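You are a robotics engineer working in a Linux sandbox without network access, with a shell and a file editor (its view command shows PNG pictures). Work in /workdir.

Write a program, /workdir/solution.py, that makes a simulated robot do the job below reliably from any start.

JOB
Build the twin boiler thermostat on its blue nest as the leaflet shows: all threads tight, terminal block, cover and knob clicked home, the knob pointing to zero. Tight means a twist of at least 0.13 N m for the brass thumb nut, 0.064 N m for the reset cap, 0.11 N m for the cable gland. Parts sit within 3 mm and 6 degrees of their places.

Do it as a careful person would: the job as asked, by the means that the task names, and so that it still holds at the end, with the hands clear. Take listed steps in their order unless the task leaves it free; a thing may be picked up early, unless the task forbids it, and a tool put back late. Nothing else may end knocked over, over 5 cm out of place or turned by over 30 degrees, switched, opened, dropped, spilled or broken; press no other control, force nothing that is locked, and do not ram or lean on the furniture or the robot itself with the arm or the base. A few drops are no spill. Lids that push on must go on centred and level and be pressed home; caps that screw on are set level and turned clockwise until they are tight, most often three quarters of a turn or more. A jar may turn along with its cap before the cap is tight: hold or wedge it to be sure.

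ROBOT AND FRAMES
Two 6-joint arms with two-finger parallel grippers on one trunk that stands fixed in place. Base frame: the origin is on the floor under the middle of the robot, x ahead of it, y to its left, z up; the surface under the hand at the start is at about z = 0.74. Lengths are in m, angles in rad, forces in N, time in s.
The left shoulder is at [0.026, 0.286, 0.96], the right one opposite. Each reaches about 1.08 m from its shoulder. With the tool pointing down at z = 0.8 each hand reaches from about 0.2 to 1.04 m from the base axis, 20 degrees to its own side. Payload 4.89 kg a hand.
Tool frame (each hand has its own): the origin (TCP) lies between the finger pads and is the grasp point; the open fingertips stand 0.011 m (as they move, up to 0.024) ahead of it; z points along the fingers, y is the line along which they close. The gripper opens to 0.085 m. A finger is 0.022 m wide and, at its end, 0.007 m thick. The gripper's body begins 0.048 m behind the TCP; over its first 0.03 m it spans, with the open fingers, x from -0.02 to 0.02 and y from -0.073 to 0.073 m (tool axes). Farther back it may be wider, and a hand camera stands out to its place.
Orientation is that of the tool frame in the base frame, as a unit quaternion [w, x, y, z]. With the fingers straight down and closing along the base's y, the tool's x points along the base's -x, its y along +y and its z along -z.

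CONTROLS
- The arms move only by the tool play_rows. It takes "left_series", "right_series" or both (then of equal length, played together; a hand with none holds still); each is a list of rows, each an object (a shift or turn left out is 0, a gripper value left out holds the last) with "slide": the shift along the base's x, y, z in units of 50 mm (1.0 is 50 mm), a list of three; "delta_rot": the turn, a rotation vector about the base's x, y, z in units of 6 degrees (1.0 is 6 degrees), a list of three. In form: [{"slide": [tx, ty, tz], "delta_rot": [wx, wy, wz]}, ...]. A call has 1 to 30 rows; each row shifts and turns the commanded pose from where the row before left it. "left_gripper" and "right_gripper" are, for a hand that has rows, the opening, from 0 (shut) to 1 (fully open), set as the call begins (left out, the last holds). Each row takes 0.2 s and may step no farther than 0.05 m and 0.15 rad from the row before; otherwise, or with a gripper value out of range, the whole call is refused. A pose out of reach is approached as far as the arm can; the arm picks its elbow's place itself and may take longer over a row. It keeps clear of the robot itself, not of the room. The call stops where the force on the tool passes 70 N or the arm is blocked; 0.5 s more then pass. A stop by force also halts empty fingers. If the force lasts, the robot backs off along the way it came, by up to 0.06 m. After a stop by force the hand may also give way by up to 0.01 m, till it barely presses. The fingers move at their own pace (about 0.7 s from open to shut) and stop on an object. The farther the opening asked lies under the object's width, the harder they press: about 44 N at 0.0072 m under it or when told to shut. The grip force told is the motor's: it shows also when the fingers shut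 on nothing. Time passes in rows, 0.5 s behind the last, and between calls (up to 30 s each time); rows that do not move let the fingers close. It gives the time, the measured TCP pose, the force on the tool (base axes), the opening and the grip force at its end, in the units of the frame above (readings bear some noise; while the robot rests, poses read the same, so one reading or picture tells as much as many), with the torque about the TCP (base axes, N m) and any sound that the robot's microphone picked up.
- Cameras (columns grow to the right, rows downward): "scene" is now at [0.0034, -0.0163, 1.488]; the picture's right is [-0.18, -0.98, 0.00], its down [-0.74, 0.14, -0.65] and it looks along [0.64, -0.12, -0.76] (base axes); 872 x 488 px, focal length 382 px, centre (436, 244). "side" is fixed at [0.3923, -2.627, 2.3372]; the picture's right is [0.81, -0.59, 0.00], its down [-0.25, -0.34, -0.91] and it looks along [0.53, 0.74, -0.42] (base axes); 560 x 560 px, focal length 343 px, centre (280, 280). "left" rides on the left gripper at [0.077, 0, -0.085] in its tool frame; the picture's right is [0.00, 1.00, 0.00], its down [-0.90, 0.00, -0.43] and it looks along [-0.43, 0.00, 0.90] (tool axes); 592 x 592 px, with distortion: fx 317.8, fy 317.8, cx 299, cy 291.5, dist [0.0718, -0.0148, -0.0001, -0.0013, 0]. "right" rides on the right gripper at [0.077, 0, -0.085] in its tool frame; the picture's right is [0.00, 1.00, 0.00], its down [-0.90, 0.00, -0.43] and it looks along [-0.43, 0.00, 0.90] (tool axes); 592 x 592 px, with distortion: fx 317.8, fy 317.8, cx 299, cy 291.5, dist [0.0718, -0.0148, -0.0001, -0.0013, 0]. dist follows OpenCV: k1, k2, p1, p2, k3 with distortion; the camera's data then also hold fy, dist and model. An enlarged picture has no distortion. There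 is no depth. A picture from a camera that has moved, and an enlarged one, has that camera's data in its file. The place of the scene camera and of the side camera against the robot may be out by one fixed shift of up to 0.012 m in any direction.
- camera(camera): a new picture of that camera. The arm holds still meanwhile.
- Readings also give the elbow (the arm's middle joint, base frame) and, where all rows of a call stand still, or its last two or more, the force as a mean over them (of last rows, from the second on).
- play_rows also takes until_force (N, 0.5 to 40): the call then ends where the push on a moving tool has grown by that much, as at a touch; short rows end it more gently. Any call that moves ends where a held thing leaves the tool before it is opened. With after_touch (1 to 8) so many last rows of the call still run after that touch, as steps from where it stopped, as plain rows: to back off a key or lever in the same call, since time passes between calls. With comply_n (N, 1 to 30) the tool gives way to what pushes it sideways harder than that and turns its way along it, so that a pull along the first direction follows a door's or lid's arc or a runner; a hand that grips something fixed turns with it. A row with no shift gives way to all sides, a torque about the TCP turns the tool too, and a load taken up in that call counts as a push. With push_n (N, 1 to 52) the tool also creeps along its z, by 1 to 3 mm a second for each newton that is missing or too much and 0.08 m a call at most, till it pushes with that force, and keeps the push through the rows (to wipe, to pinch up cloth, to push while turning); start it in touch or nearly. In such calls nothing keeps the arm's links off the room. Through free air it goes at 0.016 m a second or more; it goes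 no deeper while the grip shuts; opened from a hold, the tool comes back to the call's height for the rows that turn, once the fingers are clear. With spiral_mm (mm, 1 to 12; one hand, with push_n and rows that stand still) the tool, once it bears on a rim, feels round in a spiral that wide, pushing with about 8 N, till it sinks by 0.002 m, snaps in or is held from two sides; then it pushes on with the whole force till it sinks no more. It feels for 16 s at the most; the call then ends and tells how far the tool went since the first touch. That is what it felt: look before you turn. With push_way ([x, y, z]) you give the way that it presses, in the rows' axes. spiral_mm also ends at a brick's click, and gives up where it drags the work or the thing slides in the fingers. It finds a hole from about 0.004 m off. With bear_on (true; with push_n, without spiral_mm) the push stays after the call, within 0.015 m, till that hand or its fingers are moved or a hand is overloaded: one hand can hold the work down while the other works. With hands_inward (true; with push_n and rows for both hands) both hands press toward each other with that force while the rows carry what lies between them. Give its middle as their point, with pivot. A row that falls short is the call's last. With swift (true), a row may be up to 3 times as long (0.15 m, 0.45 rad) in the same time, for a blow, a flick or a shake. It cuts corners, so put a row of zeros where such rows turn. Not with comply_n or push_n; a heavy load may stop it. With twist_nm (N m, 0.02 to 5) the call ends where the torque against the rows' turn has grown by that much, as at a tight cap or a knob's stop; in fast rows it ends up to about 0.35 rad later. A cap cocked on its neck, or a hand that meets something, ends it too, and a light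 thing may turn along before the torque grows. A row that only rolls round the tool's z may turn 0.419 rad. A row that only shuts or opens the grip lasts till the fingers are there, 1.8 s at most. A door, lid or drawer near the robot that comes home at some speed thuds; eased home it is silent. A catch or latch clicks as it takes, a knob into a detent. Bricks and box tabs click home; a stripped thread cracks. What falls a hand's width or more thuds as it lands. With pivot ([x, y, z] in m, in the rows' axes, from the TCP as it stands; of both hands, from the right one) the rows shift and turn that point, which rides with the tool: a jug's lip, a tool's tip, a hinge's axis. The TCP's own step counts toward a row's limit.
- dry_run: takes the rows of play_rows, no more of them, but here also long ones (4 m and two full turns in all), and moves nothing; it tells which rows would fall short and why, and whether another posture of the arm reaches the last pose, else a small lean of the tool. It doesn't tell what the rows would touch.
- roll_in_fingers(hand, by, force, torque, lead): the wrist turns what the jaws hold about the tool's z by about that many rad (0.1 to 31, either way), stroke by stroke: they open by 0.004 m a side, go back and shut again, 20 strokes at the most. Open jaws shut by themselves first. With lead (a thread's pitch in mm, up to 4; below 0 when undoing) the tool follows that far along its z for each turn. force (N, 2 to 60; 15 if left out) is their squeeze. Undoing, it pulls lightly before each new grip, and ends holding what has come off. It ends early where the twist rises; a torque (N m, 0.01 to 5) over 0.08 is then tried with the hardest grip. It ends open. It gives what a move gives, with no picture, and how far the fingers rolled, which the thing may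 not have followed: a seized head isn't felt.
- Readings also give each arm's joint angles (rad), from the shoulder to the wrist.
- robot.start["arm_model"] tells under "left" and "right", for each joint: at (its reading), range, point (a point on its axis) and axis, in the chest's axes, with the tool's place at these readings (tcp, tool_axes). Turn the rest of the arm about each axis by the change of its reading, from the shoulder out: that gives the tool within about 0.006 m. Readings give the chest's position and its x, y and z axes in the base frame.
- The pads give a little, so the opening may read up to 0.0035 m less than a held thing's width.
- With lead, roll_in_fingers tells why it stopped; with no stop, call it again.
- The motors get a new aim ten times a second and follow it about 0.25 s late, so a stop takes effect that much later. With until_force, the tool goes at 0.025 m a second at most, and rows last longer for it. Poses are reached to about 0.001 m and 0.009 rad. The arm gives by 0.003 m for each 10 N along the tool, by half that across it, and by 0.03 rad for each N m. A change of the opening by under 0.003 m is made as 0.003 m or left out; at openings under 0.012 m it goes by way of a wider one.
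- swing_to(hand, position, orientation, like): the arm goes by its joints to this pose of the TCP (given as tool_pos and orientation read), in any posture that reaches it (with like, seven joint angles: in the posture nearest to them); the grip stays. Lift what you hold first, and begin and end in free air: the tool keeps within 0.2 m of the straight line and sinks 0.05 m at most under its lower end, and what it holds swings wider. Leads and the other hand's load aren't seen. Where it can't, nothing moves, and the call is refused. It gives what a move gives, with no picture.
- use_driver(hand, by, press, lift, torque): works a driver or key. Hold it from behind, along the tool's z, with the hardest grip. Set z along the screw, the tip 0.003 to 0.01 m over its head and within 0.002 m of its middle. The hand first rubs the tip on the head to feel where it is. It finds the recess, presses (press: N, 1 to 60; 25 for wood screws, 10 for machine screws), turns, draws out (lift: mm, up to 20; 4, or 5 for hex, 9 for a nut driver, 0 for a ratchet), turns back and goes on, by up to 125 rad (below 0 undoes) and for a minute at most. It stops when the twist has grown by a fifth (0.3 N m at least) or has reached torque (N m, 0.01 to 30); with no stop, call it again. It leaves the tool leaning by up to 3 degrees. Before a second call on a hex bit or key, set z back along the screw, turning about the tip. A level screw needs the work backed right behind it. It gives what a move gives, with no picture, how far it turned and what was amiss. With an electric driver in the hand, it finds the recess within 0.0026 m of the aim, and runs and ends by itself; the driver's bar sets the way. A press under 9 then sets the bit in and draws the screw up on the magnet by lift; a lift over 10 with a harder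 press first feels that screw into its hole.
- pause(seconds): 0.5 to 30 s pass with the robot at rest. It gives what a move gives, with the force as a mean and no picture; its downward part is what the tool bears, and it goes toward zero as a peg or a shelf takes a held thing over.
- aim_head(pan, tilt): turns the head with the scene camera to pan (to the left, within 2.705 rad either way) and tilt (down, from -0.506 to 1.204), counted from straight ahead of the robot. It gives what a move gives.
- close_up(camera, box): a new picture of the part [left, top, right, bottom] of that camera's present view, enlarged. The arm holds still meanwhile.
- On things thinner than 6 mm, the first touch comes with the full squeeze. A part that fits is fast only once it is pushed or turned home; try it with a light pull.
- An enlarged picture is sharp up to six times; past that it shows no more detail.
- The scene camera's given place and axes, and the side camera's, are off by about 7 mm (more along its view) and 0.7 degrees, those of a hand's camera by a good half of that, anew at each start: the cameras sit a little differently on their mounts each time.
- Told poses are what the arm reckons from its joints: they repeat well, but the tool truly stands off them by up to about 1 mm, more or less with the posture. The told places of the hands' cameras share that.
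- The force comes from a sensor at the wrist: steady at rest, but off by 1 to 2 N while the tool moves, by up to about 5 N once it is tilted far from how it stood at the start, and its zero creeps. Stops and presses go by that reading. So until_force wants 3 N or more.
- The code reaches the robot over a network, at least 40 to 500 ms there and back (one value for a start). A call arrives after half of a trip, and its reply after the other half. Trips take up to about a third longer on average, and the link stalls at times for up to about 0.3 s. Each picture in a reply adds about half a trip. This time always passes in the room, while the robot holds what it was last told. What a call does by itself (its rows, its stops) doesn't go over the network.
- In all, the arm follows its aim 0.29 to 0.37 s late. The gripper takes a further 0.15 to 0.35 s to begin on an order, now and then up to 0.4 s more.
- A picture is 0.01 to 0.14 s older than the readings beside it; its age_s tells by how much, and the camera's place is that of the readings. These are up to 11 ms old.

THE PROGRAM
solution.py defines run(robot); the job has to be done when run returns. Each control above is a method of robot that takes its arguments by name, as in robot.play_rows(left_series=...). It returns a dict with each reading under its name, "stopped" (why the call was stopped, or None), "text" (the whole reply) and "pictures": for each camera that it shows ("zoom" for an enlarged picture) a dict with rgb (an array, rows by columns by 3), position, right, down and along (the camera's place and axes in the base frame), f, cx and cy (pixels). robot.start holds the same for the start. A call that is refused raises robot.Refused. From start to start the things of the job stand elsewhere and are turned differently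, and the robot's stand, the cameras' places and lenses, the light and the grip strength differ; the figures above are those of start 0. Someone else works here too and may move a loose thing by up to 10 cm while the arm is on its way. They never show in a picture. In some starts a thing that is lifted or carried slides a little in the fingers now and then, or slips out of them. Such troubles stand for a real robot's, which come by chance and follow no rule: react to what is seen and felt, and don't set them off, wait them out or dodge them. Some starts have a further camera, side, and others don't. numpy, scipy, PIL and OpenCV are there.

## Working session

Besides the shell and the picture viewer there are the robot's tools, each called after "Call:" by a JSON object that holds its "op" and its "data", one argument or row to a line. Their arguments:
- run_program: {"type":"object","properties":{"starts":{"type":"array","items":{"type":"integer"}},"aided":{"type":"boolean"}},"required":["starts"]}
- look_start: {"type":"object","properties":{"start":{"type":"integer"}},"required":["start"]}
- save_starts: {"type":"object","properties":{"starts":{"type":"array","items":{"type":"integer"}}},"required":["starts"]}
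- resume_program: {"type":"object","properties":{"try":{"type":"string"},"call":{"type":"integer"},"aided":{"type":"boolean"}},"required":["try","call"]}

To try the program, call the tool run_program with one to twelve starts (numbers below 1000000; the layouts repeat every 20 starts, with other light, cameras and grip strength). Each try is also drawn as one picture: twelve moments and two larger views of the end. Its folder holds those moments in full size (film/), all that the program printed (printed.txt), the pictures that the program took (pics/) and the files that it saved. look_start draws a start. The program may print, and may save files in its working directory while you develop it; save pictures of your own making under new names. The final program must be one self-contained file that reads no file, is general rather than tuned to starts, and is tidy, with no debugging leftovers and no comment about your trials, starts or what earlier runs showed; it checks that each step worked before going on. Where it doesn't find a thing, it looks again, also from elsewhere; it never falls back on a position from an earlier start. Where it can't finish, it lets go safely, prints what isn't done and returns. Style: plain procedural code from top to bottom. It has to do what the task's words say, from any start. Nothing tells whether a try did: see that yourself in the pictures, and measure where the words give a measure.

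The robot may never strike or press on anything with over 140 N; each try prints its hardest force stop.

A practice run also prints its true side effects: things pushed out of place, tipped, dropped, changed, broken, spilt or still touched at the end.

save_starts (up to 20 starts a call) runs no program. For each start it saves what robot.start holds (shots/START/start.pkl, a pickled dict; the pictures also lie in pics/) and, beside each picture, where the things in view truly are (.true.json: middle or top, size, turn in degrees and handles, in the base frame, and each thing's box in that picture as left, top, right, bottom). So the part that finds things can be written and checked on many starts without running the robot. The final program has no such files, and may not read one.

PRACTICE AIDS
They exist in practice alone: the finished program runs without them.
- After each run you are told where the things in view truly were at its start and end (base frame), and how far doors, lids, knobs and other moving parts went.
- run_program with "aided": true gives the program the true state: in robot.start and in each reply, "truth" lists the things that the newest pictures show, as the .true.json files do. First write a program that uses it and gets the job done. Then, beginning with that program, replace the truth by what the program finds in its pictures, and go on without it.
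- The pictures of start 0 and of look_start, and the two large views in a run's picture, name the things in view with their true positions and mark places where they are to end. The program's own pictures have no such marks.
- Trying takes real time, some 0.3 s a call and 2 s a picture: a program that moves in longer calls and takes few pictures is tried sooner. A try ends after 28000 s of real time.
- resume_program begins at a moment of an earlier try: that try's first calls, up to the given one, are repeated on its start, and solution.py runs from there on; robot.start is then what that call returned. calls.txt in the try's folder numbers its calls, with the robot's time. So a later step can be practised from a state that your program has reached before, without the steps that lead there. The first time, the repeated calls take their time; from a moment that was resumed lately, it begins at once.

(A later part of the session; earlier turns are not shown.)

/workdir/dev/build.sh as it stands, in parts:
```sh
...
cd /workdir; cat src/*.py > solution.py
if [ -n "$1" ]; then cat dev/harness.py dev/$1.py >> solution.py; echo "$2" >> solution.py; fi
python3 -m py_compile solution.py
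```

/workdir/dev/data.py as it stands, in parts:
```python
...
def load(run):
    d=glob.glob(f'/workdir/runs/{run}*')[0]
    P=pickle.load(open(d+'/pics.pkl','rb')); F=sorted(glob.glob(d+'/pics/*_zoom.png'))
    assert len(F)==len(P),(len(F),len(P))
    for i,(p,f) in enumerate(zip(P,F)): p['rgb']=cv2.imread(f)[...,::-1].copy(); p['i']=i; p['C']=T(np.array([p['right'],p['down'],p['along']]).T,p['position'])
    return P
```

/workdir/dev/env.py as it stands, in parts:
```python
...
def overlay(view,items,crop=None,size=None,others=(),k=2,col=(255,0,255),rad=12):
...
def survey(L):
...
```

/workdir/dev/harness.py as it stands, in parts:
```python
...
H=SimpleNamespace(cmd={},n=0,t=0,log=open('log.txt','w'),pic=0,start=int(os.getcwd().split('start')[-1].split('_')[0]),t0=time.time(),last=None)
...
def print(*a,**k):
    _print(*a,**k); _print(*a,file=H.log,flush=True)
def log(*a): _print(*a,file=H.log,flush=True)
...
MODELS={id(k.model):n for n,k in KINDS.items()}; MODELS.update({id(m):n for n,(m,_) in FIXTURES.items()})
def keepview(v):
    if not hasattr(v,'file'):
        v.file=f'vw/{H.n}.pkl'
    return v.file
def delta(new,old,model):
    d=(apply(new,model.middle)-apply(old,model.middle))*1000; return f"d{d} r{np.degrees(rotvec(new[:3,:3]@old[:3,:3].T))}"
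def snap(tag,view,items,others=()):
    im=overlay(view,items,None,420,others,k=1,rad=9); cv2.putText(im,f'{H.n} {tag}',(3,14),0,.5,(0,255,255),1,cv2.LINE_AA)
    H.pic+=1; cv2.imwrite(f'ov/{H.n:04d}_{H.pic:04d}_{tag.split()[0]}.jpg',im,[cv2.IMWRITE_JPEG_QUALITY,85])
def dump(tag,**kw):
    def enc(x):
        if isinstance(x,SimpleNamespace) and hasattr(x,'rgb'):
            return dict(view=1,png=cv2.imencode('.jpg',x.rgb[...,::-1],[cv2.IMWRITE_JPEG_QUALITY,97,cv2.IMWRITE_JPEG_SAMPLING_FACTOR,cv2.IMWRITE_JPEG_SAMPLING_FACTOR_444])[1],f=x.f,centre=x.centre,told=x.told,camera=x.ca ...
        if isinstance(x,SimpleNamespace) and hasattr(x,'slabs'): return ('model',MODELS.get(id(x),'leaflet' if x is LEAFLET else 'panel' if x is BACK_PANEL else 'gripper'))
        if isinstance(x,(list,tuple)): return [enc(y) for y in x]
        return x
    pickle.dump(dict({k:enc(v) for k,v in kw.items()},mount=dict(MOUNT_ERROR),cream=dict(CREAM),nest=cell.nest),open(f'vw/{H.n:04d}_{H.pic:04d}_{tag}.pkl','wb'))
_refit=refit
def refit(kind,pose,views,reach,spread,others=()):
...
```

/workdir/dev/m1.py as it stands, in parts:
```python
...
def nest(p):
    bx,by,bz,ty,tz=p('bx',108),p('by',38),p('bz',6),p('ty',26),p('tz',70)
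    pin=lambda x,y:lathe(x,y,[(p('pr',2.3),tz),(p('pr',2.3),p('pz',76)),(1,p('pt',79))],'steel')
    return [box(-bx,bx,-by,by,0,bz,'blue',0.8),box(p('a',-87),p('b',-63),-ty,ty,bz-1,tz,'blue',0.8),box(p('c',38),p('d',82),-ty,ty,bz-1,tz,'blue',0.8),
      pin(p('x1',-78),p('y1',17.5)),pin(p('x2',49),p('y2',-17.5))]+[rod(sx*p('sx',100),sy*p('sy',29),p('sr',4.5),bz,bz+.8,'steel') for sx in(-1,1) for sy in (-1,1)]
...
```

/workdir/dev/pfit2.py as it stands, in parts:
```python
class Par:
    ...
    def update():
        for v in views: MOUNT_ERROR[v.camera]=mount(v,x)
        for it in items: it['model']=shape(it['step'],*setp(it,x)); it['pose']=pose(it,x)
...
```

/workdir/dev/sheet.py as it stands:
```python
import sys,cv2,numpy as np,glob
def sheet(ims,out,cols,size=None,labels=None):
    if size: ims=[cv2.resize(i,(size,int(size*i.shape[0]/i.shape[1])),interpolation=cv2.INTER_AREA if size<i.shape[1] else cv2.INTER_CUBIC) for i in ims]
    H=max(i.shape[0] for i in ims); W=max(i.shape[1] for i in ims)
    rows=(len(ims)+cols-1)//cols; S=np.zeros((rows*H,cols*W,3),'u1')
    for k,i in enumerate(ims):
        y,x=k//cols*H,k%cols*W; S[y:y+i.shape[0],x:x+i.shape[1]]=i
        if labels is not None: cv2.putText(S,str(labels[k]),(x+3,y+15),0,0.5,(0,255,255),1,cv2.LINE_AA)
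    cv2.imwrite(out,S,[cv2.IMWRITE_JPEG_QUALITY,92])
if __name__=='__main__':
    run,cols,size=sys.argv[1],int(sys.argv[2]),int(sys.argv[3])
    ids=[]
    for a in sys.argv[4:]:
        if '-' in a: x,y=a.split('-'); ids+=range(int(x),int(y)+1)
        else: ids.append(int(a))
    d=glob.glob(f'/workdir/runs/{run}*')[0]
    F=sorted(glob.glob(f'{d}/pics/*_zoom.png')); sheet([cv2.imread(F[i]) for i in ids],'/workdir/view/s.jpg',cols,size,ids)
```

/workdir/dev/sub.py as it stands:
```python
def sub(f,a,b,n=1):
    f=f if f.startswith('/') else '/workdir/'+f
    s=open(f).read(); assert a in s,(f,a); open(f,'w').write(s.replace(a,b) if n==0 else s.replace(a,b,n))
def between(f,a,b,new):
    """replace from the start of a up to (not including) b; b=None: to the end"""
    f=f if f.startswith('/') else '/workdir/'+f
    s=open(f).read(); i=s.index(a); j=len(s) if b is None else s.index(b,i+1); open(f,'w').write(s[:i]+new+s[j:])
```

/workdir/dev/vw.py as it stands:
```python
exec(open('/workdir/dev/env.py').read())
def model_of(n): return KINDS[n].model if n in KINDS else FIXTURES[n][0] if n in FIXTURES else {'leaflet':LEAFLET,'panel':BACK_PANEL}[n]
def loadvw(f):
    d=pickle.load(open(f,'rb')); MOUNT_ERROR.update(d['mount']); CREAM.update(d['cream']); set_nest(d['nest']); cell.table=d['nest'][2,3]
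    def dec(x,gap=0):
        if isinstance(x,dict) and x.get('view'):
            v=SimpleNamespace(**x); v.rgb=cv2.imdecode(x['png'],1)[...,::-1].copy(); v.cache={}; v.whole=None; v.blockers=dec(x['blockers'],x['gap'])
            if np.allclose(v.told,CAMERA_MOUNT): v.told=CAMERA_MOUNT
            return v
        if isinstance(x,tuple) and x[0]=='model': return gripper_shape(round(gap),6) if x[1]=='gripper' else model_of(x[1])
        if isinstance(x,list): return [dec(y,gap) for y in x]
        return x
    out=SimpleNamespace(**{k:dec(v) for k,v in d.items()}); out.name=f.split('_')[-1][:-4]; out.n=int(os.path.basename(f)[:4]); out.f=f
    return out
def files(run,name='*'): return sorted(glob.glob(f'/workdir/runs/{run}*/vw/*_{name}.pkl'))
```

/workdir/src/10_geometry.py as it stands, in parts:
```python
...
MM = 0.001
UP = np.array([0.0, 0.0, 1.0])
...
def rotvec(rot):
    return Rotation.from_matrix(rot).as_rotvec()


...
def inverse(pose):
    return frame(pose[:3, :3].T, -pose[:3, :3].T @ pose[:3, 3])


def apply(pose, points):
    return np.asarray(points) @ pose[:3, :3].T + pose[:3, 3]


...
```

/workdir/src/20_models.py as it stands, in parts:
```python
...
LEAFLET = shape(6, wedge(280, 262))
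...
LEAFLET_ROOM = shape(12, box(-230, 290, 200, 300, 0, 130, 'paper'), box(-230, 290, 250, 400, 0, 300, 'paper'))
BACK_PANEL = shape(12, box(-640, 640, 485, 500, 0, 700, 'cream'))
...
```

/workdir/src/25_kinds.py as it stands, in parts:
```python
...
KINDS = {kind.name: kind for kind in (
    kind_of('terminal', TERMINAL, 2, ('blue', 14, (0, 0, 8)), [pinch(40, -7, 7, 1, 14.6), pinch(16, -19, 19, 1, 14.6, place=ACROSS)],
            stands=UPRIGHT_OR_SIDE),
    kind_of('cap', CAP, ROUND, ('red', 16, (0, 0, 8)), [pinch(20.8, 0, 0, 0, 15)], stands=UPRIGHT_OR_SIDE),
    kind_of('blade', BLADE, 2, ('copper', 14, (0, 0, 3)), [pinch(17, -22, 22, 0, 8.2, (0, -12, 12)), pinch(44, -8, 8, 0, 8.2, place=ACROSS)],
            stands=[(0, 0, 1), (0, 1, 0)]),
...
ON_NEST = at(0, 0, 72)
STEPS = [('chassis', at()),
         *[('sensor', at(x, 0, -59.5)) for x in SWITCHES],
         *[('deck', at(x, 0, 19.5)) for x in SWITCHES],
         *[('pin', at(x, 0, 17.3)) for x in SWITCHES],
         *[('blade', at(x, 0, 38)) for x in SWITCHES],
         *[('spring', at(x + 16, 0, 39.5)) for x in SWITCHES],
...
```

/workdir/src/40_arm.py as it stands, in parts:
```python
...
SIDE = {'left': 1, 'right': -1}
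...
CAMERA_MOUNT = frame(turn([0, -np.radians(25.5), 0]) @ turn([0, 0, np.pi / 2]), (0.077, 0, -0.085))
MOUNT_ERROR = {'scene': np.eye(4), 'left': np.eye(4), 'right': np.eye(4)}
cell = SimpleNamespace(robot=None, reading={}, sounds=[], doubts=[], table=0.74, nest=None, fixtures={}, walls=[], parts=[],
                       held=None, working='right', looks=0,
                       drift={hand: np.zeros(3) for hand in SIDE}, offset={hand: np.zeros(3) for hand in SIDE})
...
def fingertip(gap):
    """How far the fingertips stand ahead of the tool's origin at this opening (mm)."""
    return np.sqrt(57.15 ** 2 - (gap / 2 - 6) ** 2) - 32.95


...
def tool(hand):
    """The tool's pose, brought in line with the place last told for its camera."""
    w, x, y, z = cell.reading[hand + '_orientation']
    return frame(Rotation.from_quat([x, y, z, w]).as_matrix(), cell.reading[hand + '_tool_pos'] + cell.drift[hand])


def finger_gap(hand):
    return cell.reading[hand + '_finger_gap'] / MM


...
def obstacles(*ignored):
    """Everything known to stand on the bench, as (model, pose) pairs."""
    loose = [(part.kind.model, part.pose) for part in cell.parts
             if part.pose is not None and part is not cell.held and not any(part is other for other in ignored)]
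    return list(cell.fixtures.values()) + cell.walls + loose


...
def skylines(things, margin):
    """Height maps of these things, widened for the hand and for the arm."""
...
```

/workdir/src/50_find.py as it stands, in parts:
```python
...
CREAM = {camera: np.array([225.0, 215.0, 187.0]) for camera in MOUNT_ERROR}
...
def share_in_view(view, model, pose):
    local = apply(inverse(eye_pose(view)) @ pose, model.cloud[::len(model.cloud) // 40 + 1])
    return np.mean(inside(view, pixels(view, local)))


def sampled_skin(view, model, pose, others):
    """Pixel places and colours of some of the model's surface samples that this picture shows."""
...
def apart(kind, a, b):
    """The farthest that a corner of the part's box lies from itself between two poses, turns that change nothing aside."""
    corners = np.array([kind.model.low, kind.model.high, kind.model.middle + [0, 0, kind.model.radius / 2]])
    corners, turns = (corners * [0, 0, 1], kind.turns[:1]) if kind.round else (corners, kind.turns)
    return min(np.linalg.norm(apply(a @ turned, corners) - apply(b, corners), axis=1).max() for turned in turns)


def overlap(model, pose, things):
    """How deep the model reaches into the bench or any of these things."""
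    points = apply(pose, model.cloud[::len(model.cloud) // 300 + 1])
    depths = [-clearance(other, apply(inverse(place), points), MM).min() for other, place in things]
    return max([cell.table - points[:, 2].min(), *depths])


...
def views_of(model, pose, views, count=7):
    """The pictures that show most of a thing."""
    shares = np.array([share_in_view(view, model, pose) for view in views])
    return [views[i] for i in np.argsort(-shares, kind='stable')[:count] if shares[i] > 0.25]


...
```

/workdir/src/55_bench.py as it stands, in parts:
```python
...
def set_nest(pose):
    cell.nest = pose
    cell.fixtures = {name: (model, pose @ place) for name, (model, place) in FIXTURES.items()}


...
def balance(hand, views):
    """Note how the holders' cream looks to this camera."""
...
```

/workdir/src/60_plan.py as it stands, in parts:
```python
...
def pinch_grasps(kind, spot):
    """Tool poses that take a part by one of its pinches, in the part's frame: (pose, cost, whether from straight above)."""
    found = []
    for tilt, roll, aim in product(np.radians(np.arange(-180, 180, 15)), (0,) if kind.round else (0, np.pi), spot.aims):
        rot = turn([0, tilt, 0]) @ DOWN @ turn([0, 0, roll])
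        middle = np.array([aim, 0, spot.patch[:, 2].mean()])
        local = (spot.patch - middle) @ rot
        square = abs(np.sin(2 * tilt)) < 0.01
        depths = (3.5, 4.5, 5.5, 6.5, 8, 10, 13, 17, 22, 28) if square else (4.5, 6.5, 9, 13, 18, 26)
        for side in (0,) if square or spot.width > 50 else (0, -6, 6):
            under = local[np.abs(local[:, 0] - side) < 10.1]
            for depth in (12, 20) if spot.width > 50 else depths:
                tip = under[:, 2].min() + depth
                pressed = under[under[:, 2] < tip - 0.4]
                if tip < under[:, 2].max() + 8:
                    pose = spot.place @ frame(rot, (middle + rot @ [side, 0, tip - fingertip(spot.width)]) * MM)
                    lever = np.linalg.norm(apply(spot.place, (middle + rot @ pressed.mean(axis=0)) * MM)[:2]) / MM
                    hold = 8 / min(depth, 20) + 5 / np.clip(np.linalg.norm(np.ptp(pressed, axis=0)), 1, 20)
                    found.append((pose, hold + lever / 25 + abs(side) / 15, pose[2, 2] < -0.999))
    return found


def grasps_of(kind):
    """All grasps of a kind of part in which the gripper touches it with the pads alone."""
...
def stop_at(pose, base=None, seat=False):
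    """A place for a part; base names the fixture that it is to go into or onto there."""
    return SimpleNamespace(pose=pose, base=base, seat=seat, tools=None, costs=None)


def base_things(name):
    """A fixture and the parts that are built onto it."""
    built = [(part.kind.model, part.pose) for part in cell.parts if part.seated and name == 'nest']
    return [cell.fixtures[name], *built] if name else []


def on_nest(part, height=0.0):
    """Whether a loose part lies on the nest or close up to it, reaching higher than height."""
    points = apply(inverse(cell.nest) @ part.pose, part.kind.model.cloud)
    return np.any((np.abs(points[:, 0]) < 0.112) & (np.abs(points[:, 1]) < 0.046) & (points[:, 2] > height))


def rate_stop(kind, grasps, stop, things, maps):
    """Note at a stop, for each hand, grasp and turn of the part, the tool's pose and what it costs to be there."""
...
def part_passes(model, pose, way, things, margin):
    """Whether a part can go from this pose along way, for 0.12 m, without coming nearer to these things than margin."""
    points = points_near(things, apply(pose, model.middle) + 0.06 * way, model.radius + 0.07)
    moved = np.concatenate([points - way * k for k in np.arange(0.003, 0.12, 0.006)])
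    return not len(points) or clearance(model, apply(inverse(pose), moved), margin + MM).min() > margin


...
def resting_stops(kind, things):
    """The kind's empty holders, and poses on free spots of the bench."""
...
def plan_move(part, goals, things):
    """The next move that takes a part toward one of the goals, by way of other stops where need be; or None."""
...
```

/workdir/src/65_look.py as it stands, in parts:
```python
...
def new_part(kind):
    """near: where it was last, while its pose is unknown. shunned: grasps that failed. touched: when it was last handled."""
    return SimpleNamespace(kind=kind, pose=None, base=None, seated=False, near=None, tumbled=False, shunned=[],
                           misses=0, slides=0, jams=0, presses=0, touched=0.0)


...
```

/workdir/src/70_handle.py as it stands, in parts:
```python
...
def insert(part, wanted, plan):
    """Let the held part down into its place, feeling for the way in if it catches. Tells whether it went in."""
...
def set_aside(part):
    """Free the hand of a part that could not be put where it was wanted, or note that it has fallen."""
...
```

```bash
cd /workdir; export OMP_NUM_THREADS=1 OPENBLAS_NUM_THREADS=1
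python3 - <<'E'
import sys; sys.path.insert(0,'dev')
from sub import *
sub('dev/harness.py',"return ('model',MODELS.get(id(x),'leaflet' if x is LEAFLET else 'panel' if x is BACK_PANEL else 'gripper'))","return ('model',MODELS.get(id(x),'leaflet' if x is LEAFLET else 'panel' if x is BACK_PANEL else 'room' if x is LEAFLET_ROOM else 'gripper'))")
sub('dev/harness.py',"def keepview(v):\n    if not hasattr(v,'file'):\n        v.file=f'vw/{H.n}.pkl'\n    return v.file\n","")
between('dev/harness.py',"_refit=refit",None,'''def where(kind,pose):
    q=inverse(cell.nest)@pose; return f"{(apply(q,kind.model.middle)*1000).round(0)} up{q[2,:3].round(2)}"
def stamp(): return f"[{H.n} t{H.t:.0f} r{time.time()-H.t0:.0f}]"
def wrap(after=None,before=None):
    def deco(g):
        name=g.__name__[2:]; f=globals()[name]
        def w(*a,**k): return g(f,*a,**k)
        globals()[name]=w
    return deco
def caller(k=3): return sys._getframe(k).f_code.co_name
def parts_state(): return [{**{k:v for k,v in vars(p).items() if k!='trace'},'kind':p.kind.name} for p in cell.parts]
H.quiet=False
@wrap()
def w_refit(f,kind,pose,views,reach,spread,others=()):
    new,s=f(kind,pose,views,reach,spread,others); ride=views[-1].told is CAMERA_MOUNT
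    log(f"      fit {kind.name}{' in hand' if ride else ''} v{len(views)} {delta(new,pose,kind.model)} s{s:.2f}"+(f" at {apply(new,kind.model.middle)*1000}" if ride else ''))
    if not H.quiet:
        snap(f"{kind.name}{' hand' if ride else ''} {s:.2f}",views[-1],[(kind.model,new)],others); dump(kind.name,views=views,pose=pose,new=new,others=others,ride=ride)
    return new,s
@wrap()
def w_fit_group(f,things,pivot,views,reach,spread,others=()):
    m,s=f(things,pivot,views,reach,spread,others)
    if caller()!='fit_pose':
        log(f"      group v{len(views)} d{(apply(m,pivot[:3,3])-pivot[:3,3])*1000} r{np.degrees(rotvec(m[:3,:3]))} s{s:.2f}")
        snap(f'group {s:.2f}',views[-1],[(a,m@b) for a,b in things]); dump('group',views=views,things=things,pivot=pivot,motion=m)
    elif caller(4)=='look_in_hand': H.scores.append(s)
    return m,s
@wrap()
def w_picture_in_hand(f,part):
    H.view=f(part); return H.view
@wrap()
def w_look_in_hand(f,part):
    H.scores=[]; old,trace=part.in_hand,part.trace; H.view=None; s=f(part)
    msg=f"      in hand {part.kind.name} slide {s if s is None else round(s*1000,2)} scores {np.array(H.scores)} {delta(part.in_hand,old,part.kind.model)} n{len(trace.points)}{'' if trace is not part.kind.model else ' MODEL'} gap{finger_gap(part.hand):.1f}"
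    (print if s is None or s>.6*MM else log)(msg)
    if H.view is not None: snap(f'trace {part.kind.name} {s}',H.view,[(trace,part.in_hand)]); dump('trace',views=[H.view],kind=part.kind.name,old=old,new=part.in_hand,width=part.width)
    return s
@wrap()
def w_plan_move(f,part,goals,things):
    t=time.time(); m=f(part,goals,things)
    tl=lambda T:f"{np.degrees(np.arccos(min(1,-T[2,2]))):.0f}"
    if m is None: print(' ',stamp(),'NO PLAN',part.kind.name,where(part.kind,part.pose),f'{time.time()-t:.0f}s'); dump('noplan',parts=parts_state(),leaflet=cell.walls[0][1],index=[p is part for p in cell.parts].index(True))
    else: print(f"  {stamp()} {part.kind.name} {where(part.kind,part.pose)} {m.hand} w{m.width:.0f} z{apply(inverse(part.pose)@m.take,[0,0,fingertip(m.width)*MM])[2]*1000:.1f} {tl(m.take)}>{tl(m.leave)} way{m.way[2]:.1f} to {'SEAT' if m.target.seat else m.target.base or where(part.kind,m.target.pose)} {time.time()-t:.0f}s")
    return m
@wrap()
def w_take(f,part,plan):
    r=f(part,plan)
    if not r: print('   ',stamp(),'TAKE FAILED',part.kind.name,'lost' if part.pose is None else 'held' if cell.held else 'replan')
    return r
@wrap()
def w_put(f,part,plan):
    r=f(part,plan)
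    if not r: print('   ',stamp(),'PUT FAILED',part.kind.name,'lost' if part.pose is None else 'held' if cell.held else 'down')
    return r
@wrap()
def w_height_over(f,part,wanted):
    h=f(part,wanted); H.heights.append(round(h,2)); return h
@wrap()
def w_insert(f,part,wanted,plan):
    H.heights=[]; n=H.n; r=f(part,wanted,plan); off=(tool(part.hand)@part.in_hand-wanted)[:2,3]*1000
    (log if r and H.n-n<2 and not plan.target.seat else print)(f"      insert {part.kind.name} {r} h{list(dict.fromkeys(map(float,H.heights)))} off{off} calls{H.n-n}"); return r
@wrap()
def w_tighten(f,part,place,least):
    n=H.n; r=f(part,place,least); print(f"      tighten {part.kind.name} {r:.3f} calls{H.n-n}"); return r
@wrap()
def w_spin(f,hand,by,rest=0,**k):
    r=f(hand,by,rest,**k)
    if 'twist_nm' in k: H.turned=getattr(H,'turned',0)+r
    return r
@wrap()
def w_screw_down(f,part):
    H.turned=0; r=f(part); print(f"      screw {part.kind.name} {r} turned {H.turned:.2f}"); return r
@wrap()
def w_stayed(f,part,wanted):
    r=f(part,wanted); (log if r else print)(f"      stayed {part.kind.name} {r}",delta(part.pose,wanted,part.kind.model) if r else '',[s for s in cell.sounds if s]); return r
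@wrap()
def w_search(f,kind,views,low,high,known,anyhow=False):
    t=time.time(); r=f(kind,views,low,high,known,anyhow)
    (log if r and not H.surveyed and r.edges>.5 else print)(f"      search {kind.name}{' anyhow' if anyhow else ''} {time.time()-t:.0f}s",f"e{r.edges:.2f} c{r.colours:.2f} {where(kind,r.pose)}" if r else None)
    if r:
        m=kind.model; v=max(views_of(m,r.pose,views),key=lambda v:len(sampled_skin(v,m,r.pose,known)[0])/len(m.skin)+share_in_view(v,m,r.pose))
        H.pic+=1; cv2.imwrite(f'ov/{H.n:04d}_{H.pic:04d}_search.jpg',overlay(v,[(m,r.pose)],1.3,420,known,rad=9),[cv2.IMWRITE_JPEG_QUALITY,85])
    return r
H.surveyed=False
@wrap()
def w_take_stock(f,views,low,high,wanted=None):
    dump('stock',views=views,low=low,high=high,parts=parts_state(),leaflet=cell.walls[0][1],wanted=wanted and wanted.kind.name,offset=dict(cell.offset))
    before=[p.pose for p in cell.parts]; H.quiet=True; f(views,low,high,wanted); H.quiet=False
    for p,b in zip(cell.parts,before):
        if b is not None and (p.pose is None or apart(p.kind,p.pose,b)>2*MM): print('      stock:',p.kind.name,'was',where(p.kind,b),'now',p.pose is not None and where(p.kind,p.pose))
@wrap()
def w_look_for(f,part):
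    print('   ',stamp(),'LOOK FOR',part.kind.name,part.near if part.near is None else (apply(inverse(cell.nest),part.near)*1000).round(),'tumbled'*part.tumbled); f(part)
    print('   ',stamp(),'->',part.pose is not None and where(part.kind,part.pose))
@wrap()
def w_set_aside(f,part):
    print('   ',stamp(),'SET ASIDE',part.kind.name,f'gap{finger_gap(part.hand):.1f}'); f(part)
@wrap()
def w_press_on(f,part,place):
    print('   ',stamp(),'PRESS ON',part.kind.name); f(part,place)
@wrap()
def w_calibrate(f,hand,views):
    r=f(hand,views); print('calibrate',hand,len(views),f'{r[1]:.2f}',MOUNT_ERROR[hand][:3,3]*1000,np.degrees(rotvec(MOUNT_ERROR[hand][:3,:3]))); return r
@wrap()
def w_next_move(f,parts,seat):
    checkpoint()
    if H.t>H.limit or os.path.exists('/workdir/STOP'): raise SystemExit('time guard')
    return f(parts,seat)
H.limit=2600
def checkpoint():
    st={k:v for k,v in vars(cell).items() if k not in('robot','parts','walls','fixtures','reading')}
    st['parts']=parts_state(); st['leaflet']=cell.walls[0][1]
    os.makedirs('/workdir/keep/ck',exist_ok=True); pickle.dump((st,dict(MOUNT_ERROR),dict(CREAM),H.n),open(f'/workdir/keep/ck/{H.start}_{H.t:.2f}.pkl','wb'))
    log(f'CHECKPOINT call {H.n} t {H.t:.2f}')
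def restore(robot):
    H.t=robot.start['t']
    if H.t==0: return False
    f=min(glob.glob(f'/workdir/keep/ck/{H.start}_*.pkl'),key=lambda f:abs(float(f.split('_')[-1][:-4])-H.t)); print('restore',f,H.t)
    st,m,c,H.n=pickle.load(open(f,'rb')); MOUNT_ERROR.update(m); CREAM.update(c); lf=st.pop('leaflet'); parts=st.pop('parts'); vars(cell).update(st); set_nest(cell.nest)
    cell.walls=[(LEAFLET,lf),(BACK_PANEL,cell.nest)]; cell.parts=[SimpleNamespace(**{**vars(new_part(None)),**p,'kind':KINDS[p['kind']]}) for p in parts]
    return True
def rss():
    import resource; return resource.getrusage(resource.RUSAGE_SELF).ru_maxrss//1024
@wrap()
def w_survey_bench(f):
    r=restore(cell.robot) or f(); H.skip=sum(p.seated for p in cell.parts); H.surveyed=True
    print(stamp(),'surveyed',r,'missing',[p.kind.name for p in cell.parts if p.pose is None],'rss',rss(),'nest',cell.nest[:3,3],np.degrees(rotvec(cell.nest[:3,:3]))[2].round(1)); return r
@wrap()
def w_build_in(f,kind,seat):
    if H.skip: H.skip-=1; return True
    for _ in range(2):
        try: return f(kind,seat)
        except Exception:
            import traceback; print('EXCEPTION',traceback.format_exc())
            if cell.held is not None: set_aside(cell.held)
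    return False
@wrap()
def w_run(f,robot):
    try: f(robot)
    except SystemExit as e: print('ABORT',e)
    print(stamp(),'end rss',rss())
''')
sub('dev/harness.py',"def wrap(after=None,before=None):","def wrap():")
open('dev/none.py','w').write('')
sub('dev/vw.py',"{'leaflet':LEAFLET,'panel':BACK_PANEL}","{'leaflet':LEAFLET,'panel':BACK_PANEL,'room':LEAFLET_ROOM}")
E
sleep 420; for L in 0 1 2 4 5 6 7 8 9 12 16; do echo "== $L: $(grep -c ' ok' /tmp/mk$L.txt) $(grep -v ' ok' /tmp/mk$L.txt | grep -v -e '^cal' -e bench_pic | tr '\n' ';') $(grep 'None ok' /tmp/mk$L.txt | awk '{print $4}' | tr '\n' ' ') $(grep ' ok' /tmp/mk$L.txt | tail -1)"; done
```

```text
== 0: 29 The thermostat is built.; sensor sensor blade cover cover gland  [681 t1025 r88] knob right -> nest ok
== 1: 30     move_away sensor ;    move_away deck ;The thermostat is built.; sensor sensor deck blade nut cover cover  [697 t1037 r100] knob right -> nest ok
== 2: 1     pictures_around  4;    look_for sensor ;    pictures_around  4;    look_for sensor ;    pictures_around  4;    look_for sensor ;Not done: sensor, sensor, deck, deck, pin, pin, blade, blade, spring, spring, terminal, bridge, nut, nut, cover, gland, cap, bezel, knob;  [60 t97 r3] chassis right -> nest ok
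== 4: 5     pictures_around  3;    look_for sensor ;    move_away spring ;    pictures_around  3;    look_for sensor ;    pictures_around  3;    look_for sensor ;Not done: sensor, deck, deck, pin, pin, blade, blade, spring, spring, terminal, bridge, nut, nut, cover, gland, cap, bezel, knob; sensor  [142 t230 r23] spring right -> spring pegs ok
== 5: 2     move_away blade ;    pictures_around  4;    look_for sensor ;    pictures_around  4;    look_for sensor ;    pictures_around  3;    look_for sensor ;Not done: sensor, sensor, deck, deck, pin, pin, blade, blade, spring, spring, terminal, bridge, nut, nut, cover, gland, cap, bezel, knob; blade  [78 t114 r23] blade left -> None ok
== 6: 28     move_away pin ;The thermostat is built.; sensor blade cover cover  [659 t974 r72] knob right -> nest ok
== 7: 31     move_away sensor ;    move_away blade ;The thermostat is built.; sensor blade sensor deck cover cover knob  [717 t1063 r113] knob right -> nest ok
== 8: 29     move_away bridge ;    move_away sensor ;The thermostat is built.; bridge sensor sensor deck cover cover  [678 t1001 r82] knob right -> nest ok
== 9: 29     move_away sensor ;The thermostat is built.; sensor sensor blade cover cover  [684 t1024 r70] knob right -> nest ok
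== 12: 2     move_away blade ;    move_away pin ;    pictures_around  4;    look_for chassis ;    pictures_around  4;    look_for chassis ;    pictures_around  4;    look_for chassis ;Not done: chassis, sensor, sensor, deck, deck, pin, pin, blade, blade, spring, spring, terminal, bridge, nut, nut, cover, gland, cap, bezel, knob; blade  [72 t115 r18] pin right -> pin cups ok
== 16: 4     move_away blade ;    move_away deck ;    move_away pin ;    pictures_around  4;    look_for sensor ;    pictures_around  4;    look_for sensor ;    pictures_around  4;    look_for sensor ;Not done: sensor, sensor, deck, deck, pin, pin, blade, blade, spring, spring, terminal, bridge, nut, nut, cover, gland, cap, bezel, knob; blade deck pin  [114 t170 r49] pin left -> None ok
```

```bash
cd /workdir; export OMP_NUM_THREADS=1 OPENBLAS_NUM_THREADS=1
cat dev/why.py; diff keep/src_2300/60_plan.py src/60_plan.py; diff keep/src_2300/20_models.py src/20_models.py; diff keep/src_2300/25_kinds.py src/25_kinds.py
```

```text
exec(open('/workdir/dev/env.py').read())
DEBUG=True
for arg in sys.argv[1:]:
    L,name=arg.split(':'); L=int(L); d=survey(L); vs=d['vs']; kind=KINDS[name]
    for h in SIDE: balance(h,[v for v in vs if v.camera==h])
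    lf,found=pickle.load(open(f'/workdir/keep/survey/found{L}.pkl','rb')); order_=list(KINDS)
    fs=[(n,p) for n,p in found if order_.index(n)<order_.index(name)]+[(n,p) for n,p in found if n==name][:COUNTS.get(name,1)-1]
    known=list(cell.fixtures.values())+[(LEAFLET,lf)]+[(KINDS[n].model,p) for n,p in fs]
    T=[shifted(p,1.3*MM*UP) for k,p in pickle.load(open(f'/workdir/keep/true/col{L}.pkl','rb'))[1] if k.replace('block','terminal')==name]
    T=[t for t in T if all(n!=name or apart(kind,t,p)>.01 for n,p in fs)]; t=T[0] if T else np.eye(4)
    print(arg,'true',apply(inverse(cell.nest)@t,kind.model.middle)*1000,'up',t[2,:3],'overlap',overlap(kind.model,t,known)*1000)
    _r,_c=ranked,colour_spots
    def ranked(m,poses,*a,**k):
        R=_r(m,poses,*a,**k); D=np.array([apart(kind,t,p) for p in R[:20000]])*1000; g=np.flatnonzero(D<max(10,kind.model.radius*200)); print('  ranked',len(poses),'nearest',D.min().round(1),'at',D.argmin(),'first good',g[:3],'top',apply(inverse(cell.nest)@R[0],kind.model.middle)*1000); return R
    def colour_spots(*a):
        S=_c(*a); D=np.linalg.norm(S-apply(t,kind.mark[2].mean(0)),axis=1)*1000; print('  spots',len(S),D.round()); return S
    search(kind,vs,np.array([-.62,-.21]),np.array([.62,.4]),known); ranked,colour_spots=_r,_c
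114c114,120
< def rate_stop(kind, stop, things, maps):
---
> def on_nest(part, height=0.0):
>     """Whether a loose part lies on the nest or close up to it, reaching higher than height."""
>     points = apply(inverse(cell.nest) @ part.pose, part.kind.model.cloud)
>     return np.any((np.abs(points[:, 0]) < 0.112) & (np.abs(points[:, 1]) < 0.046) & (points[:, 2] > height))
> 
> 
> def rate_stop(kind, grasps, stop, things, maps):
116d121
<     grasps = grasps_of(kind)
131c136
<             costs.append(np.where(able, strain + 3 * (1 + tools[:, 2, 2]), np.inf))
---
>             costs.append(np.where(able, strain + 3 * (1 + tools[:, 2, 2]) + 0.1 * (hand != cell.working), np.inf))
170c175
< def resting_stops(kind, things, away_from=None):
---
> def resting_stops(kind, things):
181c186
<     return [stop for stop in stops if away_from is None or np.linalg.norm((stop.pose[:3, 3] - away_from)[:2]) > 0.13]
---
>     return stops
216c221
<                                      wanted=leave @ inverse(take) @ source.pose, target=target, moves=len(chain)))
---
>                                      wanted=leave @ inverse(take) @ source.pose, target=target))
222,225c227,232
<     kind, maps = part.kind, skylines(things, 0.005)
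<     stops = [stop_at(part.pose, part.base), *goals]
<     for stop in stops:
<         rate_stop(kind, stop, things, maps)
---
>     kind, grasps, maps = part.kind, grasps_of(part.kind), skylines(things, 0.005)
>     stops = [stop_at(part.pose, 'nest' if on_nest(part, ON_NEST[2, 3]) else part.base), *goals]
>     rate_stop(kind, grasps, stops[0], things, maps)
>     for hand, pose in part.shunned:
>         alike = np.abs(np.einsum('gtij,ij->gtj', stops[0].tools[..., :3, :3], pose[:3, :3])).min(axis=2) > 0.93
>         stops[0].costs += 4 * alike * np.where(np.array(list(SIDE)) == hand, 1, 0.5)[:, None, None]
229,232c236,239
<         if not direct:
<             for stop in resting_stops(kind, things):
<                 rate_stop(kind, stop, things, maps)
<                 stops.append(stop)
---
>         stops += [] if direct else resting_stops(kind, things)
>         for stop in stops:
>             if stop.costs is None:
>                 rate_stop(kind, grasps, stop, things, maps)
239d245
<                 move.cost = cost
241a248,259
> 
> 
> def plan_for_held(part, things):
>     """A move that puts the held part down, as it now sits between the fingers, in a holder or on the bench; or None."""
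>     grasps = SimpleNamespace(poses=inverse(part.in_hand)[None], widths=np.array([part.width]), from_above=np.array([True]))
>     stops, maps, hand = resting_stops(part.kind, things), skylines(things, 0.005), list(SIDE).index(part.hand)
>     for stop in stops:
>         rate_stop(part.kind, grasps, stop, things, maps)
>     stop = min(stops, key=lambda other: other.costs[hand].min(), default=None)
>     if stop is None or np.isinf(stop.costs[hand].min()):
>         return None
>     return SimpleNamespace(wanted=stop.tools[0, stop.costs[hand, 0].argmin()] @ part.in_hand, target=stop)
37a38
> LEAFLET_ROOM = shape(12, box(-230, 290, 200, 300, 0, 130, 'paper'), box(-230, 290, 250, 400, 0, 300, 'paper'))
55,57c56,58
< SENSOR = shape(1.5, lathe(0, 0, [(1.3, 0), (2.6, 4), (2.6, 39.3), (1, 42), (1, 58.7)], 'copper'),
<                lathe(0, 0, [(2.45, 58.7), (3.8, 60.8), (3.8, 66.5)], 'brass'),
<                rod(0, 0, 18, 66.5, 73.7, 'steel'), rod(0, 0, 3.7, 73.7, 76, 'steel'))
---
> SENSOR = shape(1.5, lathe(0, 0, [(1.45, 0), (3.25, 2), (3.25, 39), (1, 42.9), (1, 58.7)], 'copper'),
>                lathe(0, 0, [(2.45, 58.7), (3, 60.8), (3, 66.5)], 'brass'),
>                rod(0, 0, 18.1, 66.5, 72.6, 'steel'), rod(0, 0, 13.65, 72.6, 73.1, 'steel'), rod(0, 0, 3.75, 73.1, 75.8, 'steel'))
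73c74
< NUT = shape(1, lathe(0, 0, [(8.8, 0), (9.85, 1.5), (9.85, 10.2)], 'brass'), bore(0, 0, 2.8, 0, 10.2))
---
> NUT = shape(1, lathe(0, 0, [(8.7, 0), (9.9, 2), (9.9, 9), (9.5, 10.5)], 'brass'), bore(0, 0, 2.87, 0, 10.5))
26d25
< DEBUG = False
49,50c48,49
<             lean=0.4, flips=END_FOR_END),
<     kind_of('sensor', SENSOR, ROUND, ('copper', 5, (0, 0, 10), (0, 0, 21), (0, 0, 32)), [pinch(36, 0, 0, 66.5, 73.7)],
---
>             lean=0.4, flips=END_FOR_END, stands=[(0, 0, 1), (0, 1, 0)]),
>     kind_of('sensor', SENSOR, ROUND, ('copper', 5, (0, 0, 10), (0, 0, 21), (0, 0, 32)), [pinch(36, 0, 0, 66.5, 72.6)],
63,65c62,64
<          *[('pin', at(x, 0, 16.5)) for x in SWITCHES],
<          *[('blade', at(x, 0, 37.7)) for x in SWITCHES],
<          *[('spring', at(x + 16, 0, 39)) for x in SWITCHES],
---
>          *[('pin', at(x, 0, 17.3)) for x in SWITCHES],
>          *[('blade', at(x, 0, 38)) for x in SWITCHES],
>          *[('spring', at(x + 16, 0, 39.5)) for x in SWITCHES],
68c67
<          *[('nut', at(x, 0, 56.4)) for x in POSTS],
---
>          *[('nut', at(x, 0, 56.8)) for x in POSTS],
74c73,76
< COUNTS = {'deck': 2, 'sensor': 2, 'blade': 2, 'pin': 2, 'spring': 2, 'nut': 2}
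---
> 
> # Threads: turns, pitch (mm) and the twist that counts as tight (N m). Clicks: how high (mm) the part stands before it is pressed.
> THREADS = {'nut': (6, 0.8, 0.13), 'gland': (3, 1.2, 0.11), 'cap': (3, 1.0, 0.064)}
> CLICKS = {'terminal': 2.6, 'cover': 0.6, 'knob': 2.8}
```

```bash
cd /workdir; export OMP_NUM_THREADS=1 OPENBLAS_NUM_THREADS=1
cat > dev/world.py <<'E'
exec(open('/workdir/dev/env.py').read())
def world(L):
    cal=pickle.load(open(f'/workdir/keep/survey/cal{L}.pkl','rb')); N=cal['right'][1].copy(); N[:3,3]=(N[:3,3]+cal['left'][1][:3,3])/2; set_nest(N); cell.table=N[2,3]
    lf,found=pickle.load(open(f'/workdir/keep/survey/found{L}.pkl','rb'))
    cell.walls=[(LEAFLET,lf),(BACK_PANEL,N)]; cell.parts=[new_part(KINDS[n]) for n,p in found]
    for q,(n,p) in zip(cell.parts,found): q.pose=p
def where(kind,pose):
    q=inverse(cell.nest)@pose; return f"{(apply(q,kind.model.middle)*1000).round(0)} up{q[2,:3].round(2)} z{q[:3,2].round(2)}"
def tl(T): return f"{np.degrees(np.arccos(min(1,-T[2,2]))):.0f}{'^' if T[2,0]>.1 else 'v' if T[2,0]<-.1 else ''}"
E
cat > /tmp/t.py <<'E'
exec(open('/workdir/dev/world.py').read())
for L,name in ((2,'sensor'),(4,'sensor'),(5,'sensor'),(16,'sensor'),(12,'chassis')):
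    world(L); print('L',L,cell.nest[:3,3])
    for part in [p for p in cell.parts if p.kind.name==name]:
        kind=part.kind; g=grasps_of(kind); things=obstacles(part); maps=skylines(things,.005)
        s=stop_at(part.pose); rate_stop(kind,g,s,things,maps); ok=np.isfinite(s.costs).any(axis=2)
        print(' ',where(kind,part.pose),'grasps',len(g.poses),'ok',ok.sum(1),'low',(apply(part.pose,kind.model.corners)[:,2].min()-cell.table)*1000)
        s2=stop_at(cell.nest@ON_NEST@dict(STEPS)[name],'nest',True); rate_stop(kind,g,s2,things,maps); print('   seat ok',np.isfinite(s2.costs).any(axis=2).sum(1))
        for r in resting_stops(kind,things)[:2]:
            rate_stop(kind,g,r,things,maps); ok2=np.isfinite(r.costs).any(axis=2); print('   ',r.base,ok2.sum(1),'common',(ok&ok2).sum(1),'with seat',(ok2&np.isfinite(s2.costs).any(axis=2)).sum(1))
        m=plan_move(part,[s2],things); print('   plan',m and (m.hand,m.target.base))
E
python3 /tmp/t.py
```

```text
L 2 [ 0.67  -0.049  0.74 ]
  [-419.   91.   10.] up[0.97 0.02 0.23] z[0.17 0.96 0.23] grasps 197 ok [92  0] low -1.150543043525576
   seat ok [7 7]
    rack [3 0] common [0 0] with seat [3 0]
    rack [3 0] common [0 0] with seat [3 0]
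   plan None
  [-195.  171.   11.] up[ 0.98 -0.02  0.18] z[ 0.96 -0.19  0.18] grasps 197 ok [29 10] low -1.3387770208269645
   seat ok [7 7]
    rack [3 0] common [0 0] with seat [3 0]
    rack [3 0] common [0 0] with seat [3 0]
   plan None
L 4 [ 0.72  -0.049  0.74 ]
  [-24.  95.  12.] up[0.98 0.03 0.2 ] z[-0.98 -0.03  0.2 ] grasps 197 ok [30 47] low -0.5206697239215075
   seat ok [7 7]
    rack [3 0] common [0 0] with seat [3 0]
    rack [3 0] common [0 0] with seat [3 0]
   plan None
  [-148.   96.   11.] up[0.97 0.02 0.25] z[-0.1   0.96  0.25] grasps 197 ok [17  1] low -1.693669164206879
   seat ok [7 7]
    rack [3 0] common [0 0] with seat [3 0]
    rack [3 0] common [0 0] with seat [3 0]
   plan None
L 5 [0.62 0.05 0.74]
  [-450.  163.   11.] up[0.98 0.01 0.21] z[-0.81 -0.55  0.21] grasps 197 ok [132   0] low -1.096302356310086
   seat ok [7 7]
    rack [3 0] common [0 0] with seat [3 0]
    rack [3 0] common [0 0] with seat [3 0]
   plan None
  [-171.  -27.   11.] up[ 0.98 -0.04  0.2 ] z[-0.9  -0.38  0.2 ] grasps 197 ok [101  63] low -0.5235588893370835
   seat ok [7 7]
    rack [3 0] common [0 0] with seat [3 0]
    rack [3 0] common [0 0] with seat [3 0]
   plan None
L 16 [ 0.77 -0.1   0.74]
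  [-454.  -12.   11.] up[0.95 0.23 0.21] z[ 0.65 -0.73  0.21] grasps 197 ok [86  6] low -0.9663880966310767
   seat ok [1 7]
    rack [3 0] common [0 0] with seat [0 0]
    rack [3 0] common [0 0] with seat [0 0]
   plan None
  [-19. 102.  12.] up[ 0.98 -0.01  0.2 ] z[-0.97 -0.12  0.2 ] grasps 197 ok [ 4 64] low -0.3342206141393467
   seat ok [1 7]
    rack [3 0] common [0 0] with seat [0 0]
    rack [3 0] common [0 0] with seat [0 0]
   plan None
L 12 [ 0.615 -0.474  0.74 ]
  [-267. -129.   41.] up[0.07 0.   1.  ] z[0.07 0.   1.  ] grasps 86 ok [56 86] low 2.397797984189931
   seat ok [ 0 14]
    None [ 0 86] common [ 0 86] with seat [ 0 14]
    None [ 0 86] common [ 0 86] with seat [ 0 14]
   plan None
```

```bash
cd /workdir; export OMP_NUM_THREADS=1 OPENBLAS_NUM_THREADS=1
python3 - <<'E'
import sys; sys.path.insert(0,'dev')
from sub import *
sub('src/60_plan.py',"else (4.5, 6.5, 9, 13, 18, 26)","else (3.7, 4.5, 6.5, 9, 13, 18, 26)")
E
cat >> /tmp/t.py <<'E'
_w=way_out
def way_out(kind,stop,tp,width,others,leaving):
    r=_w(kind,stop,tp,width,others,leaving)
    if r is None:
        around = [thing for thing in others if not any(thing[1] is pose for _, pose in base_things(stop.base))]
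        print('  way',leaving,tl(tp),[ (n) for n,(m,p) in [*cell.fixtures.items(),*[(q.kind.name,(q.kind.model,q.pose)) for q in cell.parts]] if any(p is t[1] for t in around) and not part_passes(kind.model,stop.pose,UP,[(m,p)],-1.2*MM if leaving else 1.5*MM)])
    return r
plan_move(part,[s2],things)
for p in cell.parts: print(p.kind.name,where(p.kind,p.pose),on_nest(p))
E
python3 /tmp/t.py
```

```text
L 2 [ 0.67  -0.049  0.74 ]
  [-419.   91.   10.] up[0.97 0.02 0.23] z[0.17 0.96 0.23] grasps 257 ok [121   0] low -1.150543043525576
   seat ok [7 7]
    rack [5 2] common [0 0] with seat [3 0]
    rack [5 2] common [0 0] with seat [3 0]
   plan ('left', None)
  [-195.  171.   11.] up[ 0.98 -0.02  0.18] z[ 0.96 -0.19  0.18] grasps 257 ok [39 14] low -1.3387770208269645
   seat ok [7 7]
    rack [5 2] common [0 0] with seat [3 0]
    rack [5 2] common [0 0] with seat [3 0]
   plan ('right', None)
L 4 [ 0.72  -0.049  0.74 ]
  [-24.  95.  12.] up[0.98 0.03 0.2 ] z[-0.98 -0.03  0.2 ] grasps 257 ok [42 61] low -0.5206697239215075
   seat ok [7 7]
    rack [5 0] common [0 0] with seat [3 0]
    rack [5 2] common [0 0] with seat [3 0]
   plan ('right', None)
  [-148.   96.   11.] up[0.97 0.02 0.25] z[-0.1   0.96  0.25] grasps 257 ok [23  2] low -1.693669164206879
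   seat ok [7 7]
    rack [5 0] common [0 0] with seat [3 0]
    rack [5 2] common [0 0] with seat [3 0]
   plan ('left', None)
L 5 [0.62 0.05 0.74]
  [-450.  163.   11.] up[0.98 0.01 0.21] z[-0.81 -0.55  0.21] grasps 257 ok [174   0] low -1.096302356310086
   seat ok [7 7]
    rack [5 0] common [1 0] with seat [3 0]
    rack [5 2] common [1 0] with seat [3 0]
   plan ('left', 'rack')
  [-171.  -27.   11.] up[ 0.98 -0.04  0.2 ] z[-0.9  -0.38  0.2 ] grasps 257 ok [130  82] low -0.5235588893370835
   seat ok [7 7]
    rack [5 0] common [0 0] with seat [3 0]
    rack [5 2] common [0 0] with seat [3 0]
   plan ('left', None)
L 16 [ 0.77 -0.1   0.74]
  [-454.  -12.   11.] up[0.95 0.23 0.21] z[ 0.65 -0.73  0.21] grasps 257 ok [118   8] low -0.9663880966310767
   seat ok [1 7]
    rack [5 0] common [0 0] with seat [0 0]
    rack [5 2] common [0 0] with seat [0 0]
   plan None
  [-19. 102.  12.] up[ 0.98 -0.01  0.2 ] z[-0.97 -0.12  0.2 ] grasps 257 ok [ 6 83] low -0.3342206141393467
   seat ok [1 7]
    rack [5 0] common [0 0] with seat [0 0]
    rack [5 2] common [0 0] with seat [0 0]
   plan None
L 12 [ 0.615 -0.474  0.74 ]
  [-267. -129.   41.] up[0.07 0.   1.  ] z[0.07 0.   1.  ] grasps 106 ok [ 66 106] low 2.397797984189931
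   seat ok [ 0 14]
    None [  0 106] common [  0 106] with seat [ 0 14]
    None [  0 106] common [  0 106] with seat [ 0 14]
   plan None
  way True 4 ['chassis rest']
  way True 4 ['chassis rest']
  way True 11^ ['chassis rest']
  way True 19v ['chassis rest']
  way True 11v ['chassis rest']
  way True 19^ ['chassis rest']
  way True 26^ ['chassis rest']
  way True 26v ['chassis rest']
  way True 34v ['chassis rest']
  way True 34^ ['chassis rest']
terminal [225.  67.   8.] up[-0.  0.  1.] z[ 0. -0.  1.] False
cap [150.  45.   8.] up[-0.01 -0.01  1.  ] z[-0.01 -0.    1.  ] False
blade [-173.  -10.    4.] up[-0. -0.  1.] z[0. 0. 1.] False
blade [-437. -147.    6.] up[ 0.   -0.14  0.99] z[-0.05 -0.13  0.99] False
pin [-111.  -72.   10.] up[ 0.02 -0.01  1.  ] z[ 0.01 -0.02  1.  ] False
pin [-341.   70.   12.] up[0. 0. 1.] z[0. 0. 1.] False
spring [  82. -109.    7.] up[-0.    0.02  1.  ] z[0.01 0.01 1.  ] False
spring [208. 152.   7.] up[ 0. -0.  1.] z[-0. -0.  1.] False
nut [ 58. 130.   5.] up[ 0.   -0.01  1.  ] z[-0.01 -0.01  1.  ] False
nut [ 160. -141.    5.] up[-0.02 -0.    1.  ] z[-0.01  0.01  1.  ] False
chassis [-267. -129.   41.] up[0.07 0.   1.  ] z[0.07 0.   1.  ] False
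bridge [-108.  125.   19.] up[-0.   -0.01  1.  ] z[-0.01 -0.01  1.  ] False
cover [440.  77.  28.] up[ 0.  1. -0.] z[ 0.37  0.93 -0.  ] False
deck [-61. -83.  15.] up[-0.  0.  1.] z[0. 0. 1.] False
deck [-335.  139.   16.] up[-0.   -0.01  1.  ] z[ 0.01 -0.    1.  ] False
sensor [-413.  248.   10.] up[0.98 0.06 0.2 ] z[0.93 0.31 0.2 ] False
sensor [-464.    7.   13.] up[ 0.97 -0.11  0.21] z[-0.51 -0.83  0.21] False
gland [  3. 101.  11.] up[ 1.    0.01 -0.03] z[-0.79 -0.62 -0.03] False
knob [ 220. -116.   10.] up[-0.  0.  1.] z[0. 0. 1.] False
bezel [391. -54.   3.] up[-0. -0.  1.] z[-0. -0.  1.] False
```

```bash
cd /workdir; export OMP_NUM_THREADS=1 OPENBLAS_NUM_THREADS=1
cat > /tmp/t2.py <<'E'
exec(open('/workdir/dev/world.py').read())
d=survey(12); world(12); vs=d['vs']
for h in SIDE: balance(h,[v for v in vs if v.camera==h])
p=[p for p in cell.parts if p.kind.name=='chassis'][0]; m=p.kind.model
print(inverse(cell.nest)@p.pose, overlap(m,p.pose,obstacles(p)))
print([t for t in d['truth'] if 'chassis' in t['name']], apply(p.pose,m.middle))
V=views_of(m,p.pose,vs)[:6]
sheet([overlay(v,[(m,p.pose),cell.fixtures['chassis rest']],1.1,500,rad=8) for v in V],'/workdir/view/s.jpg',3)
for L in range(20):
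    T=json.load(open(f'/workdir/shots/{L}/pics/000_scene.true.json'))['things']; print(L,[(t.get('centre') or t.get('top'),t.get('turn_deg',t.get('turn'))) for t in T if 'nest' in t['name']])
E
python3 /tmp/t2.py
```

```text
[[-0.996  0.051  0.066 -0.269]
 [-0.051 -0.999  0.004 -0.129]
 [ 0.066  0.001  0.998  0.008]
 [ 0.     0.     0.     1.   ]] 0.0024971078449858505
[{'name': 'thermostat chassis', 'centre': [0.713, -0.194, 0.782], 'size': [0.176, 0.058, 0.066], 'yaw': 48.0, 'tilt': 4, 'foot_top_z': [0.743, 0.82], 'box': [299, 238, 365, 268]}] [ 0.712 -0.194  0.781]
0 []
1 []
2 []
3 []
4 []
5 []
6 []
7 []
8 []
9 []
10 []
11 []
12 []
13 []
14 []
15 []
16 []
17 []
18 []
19 []
```

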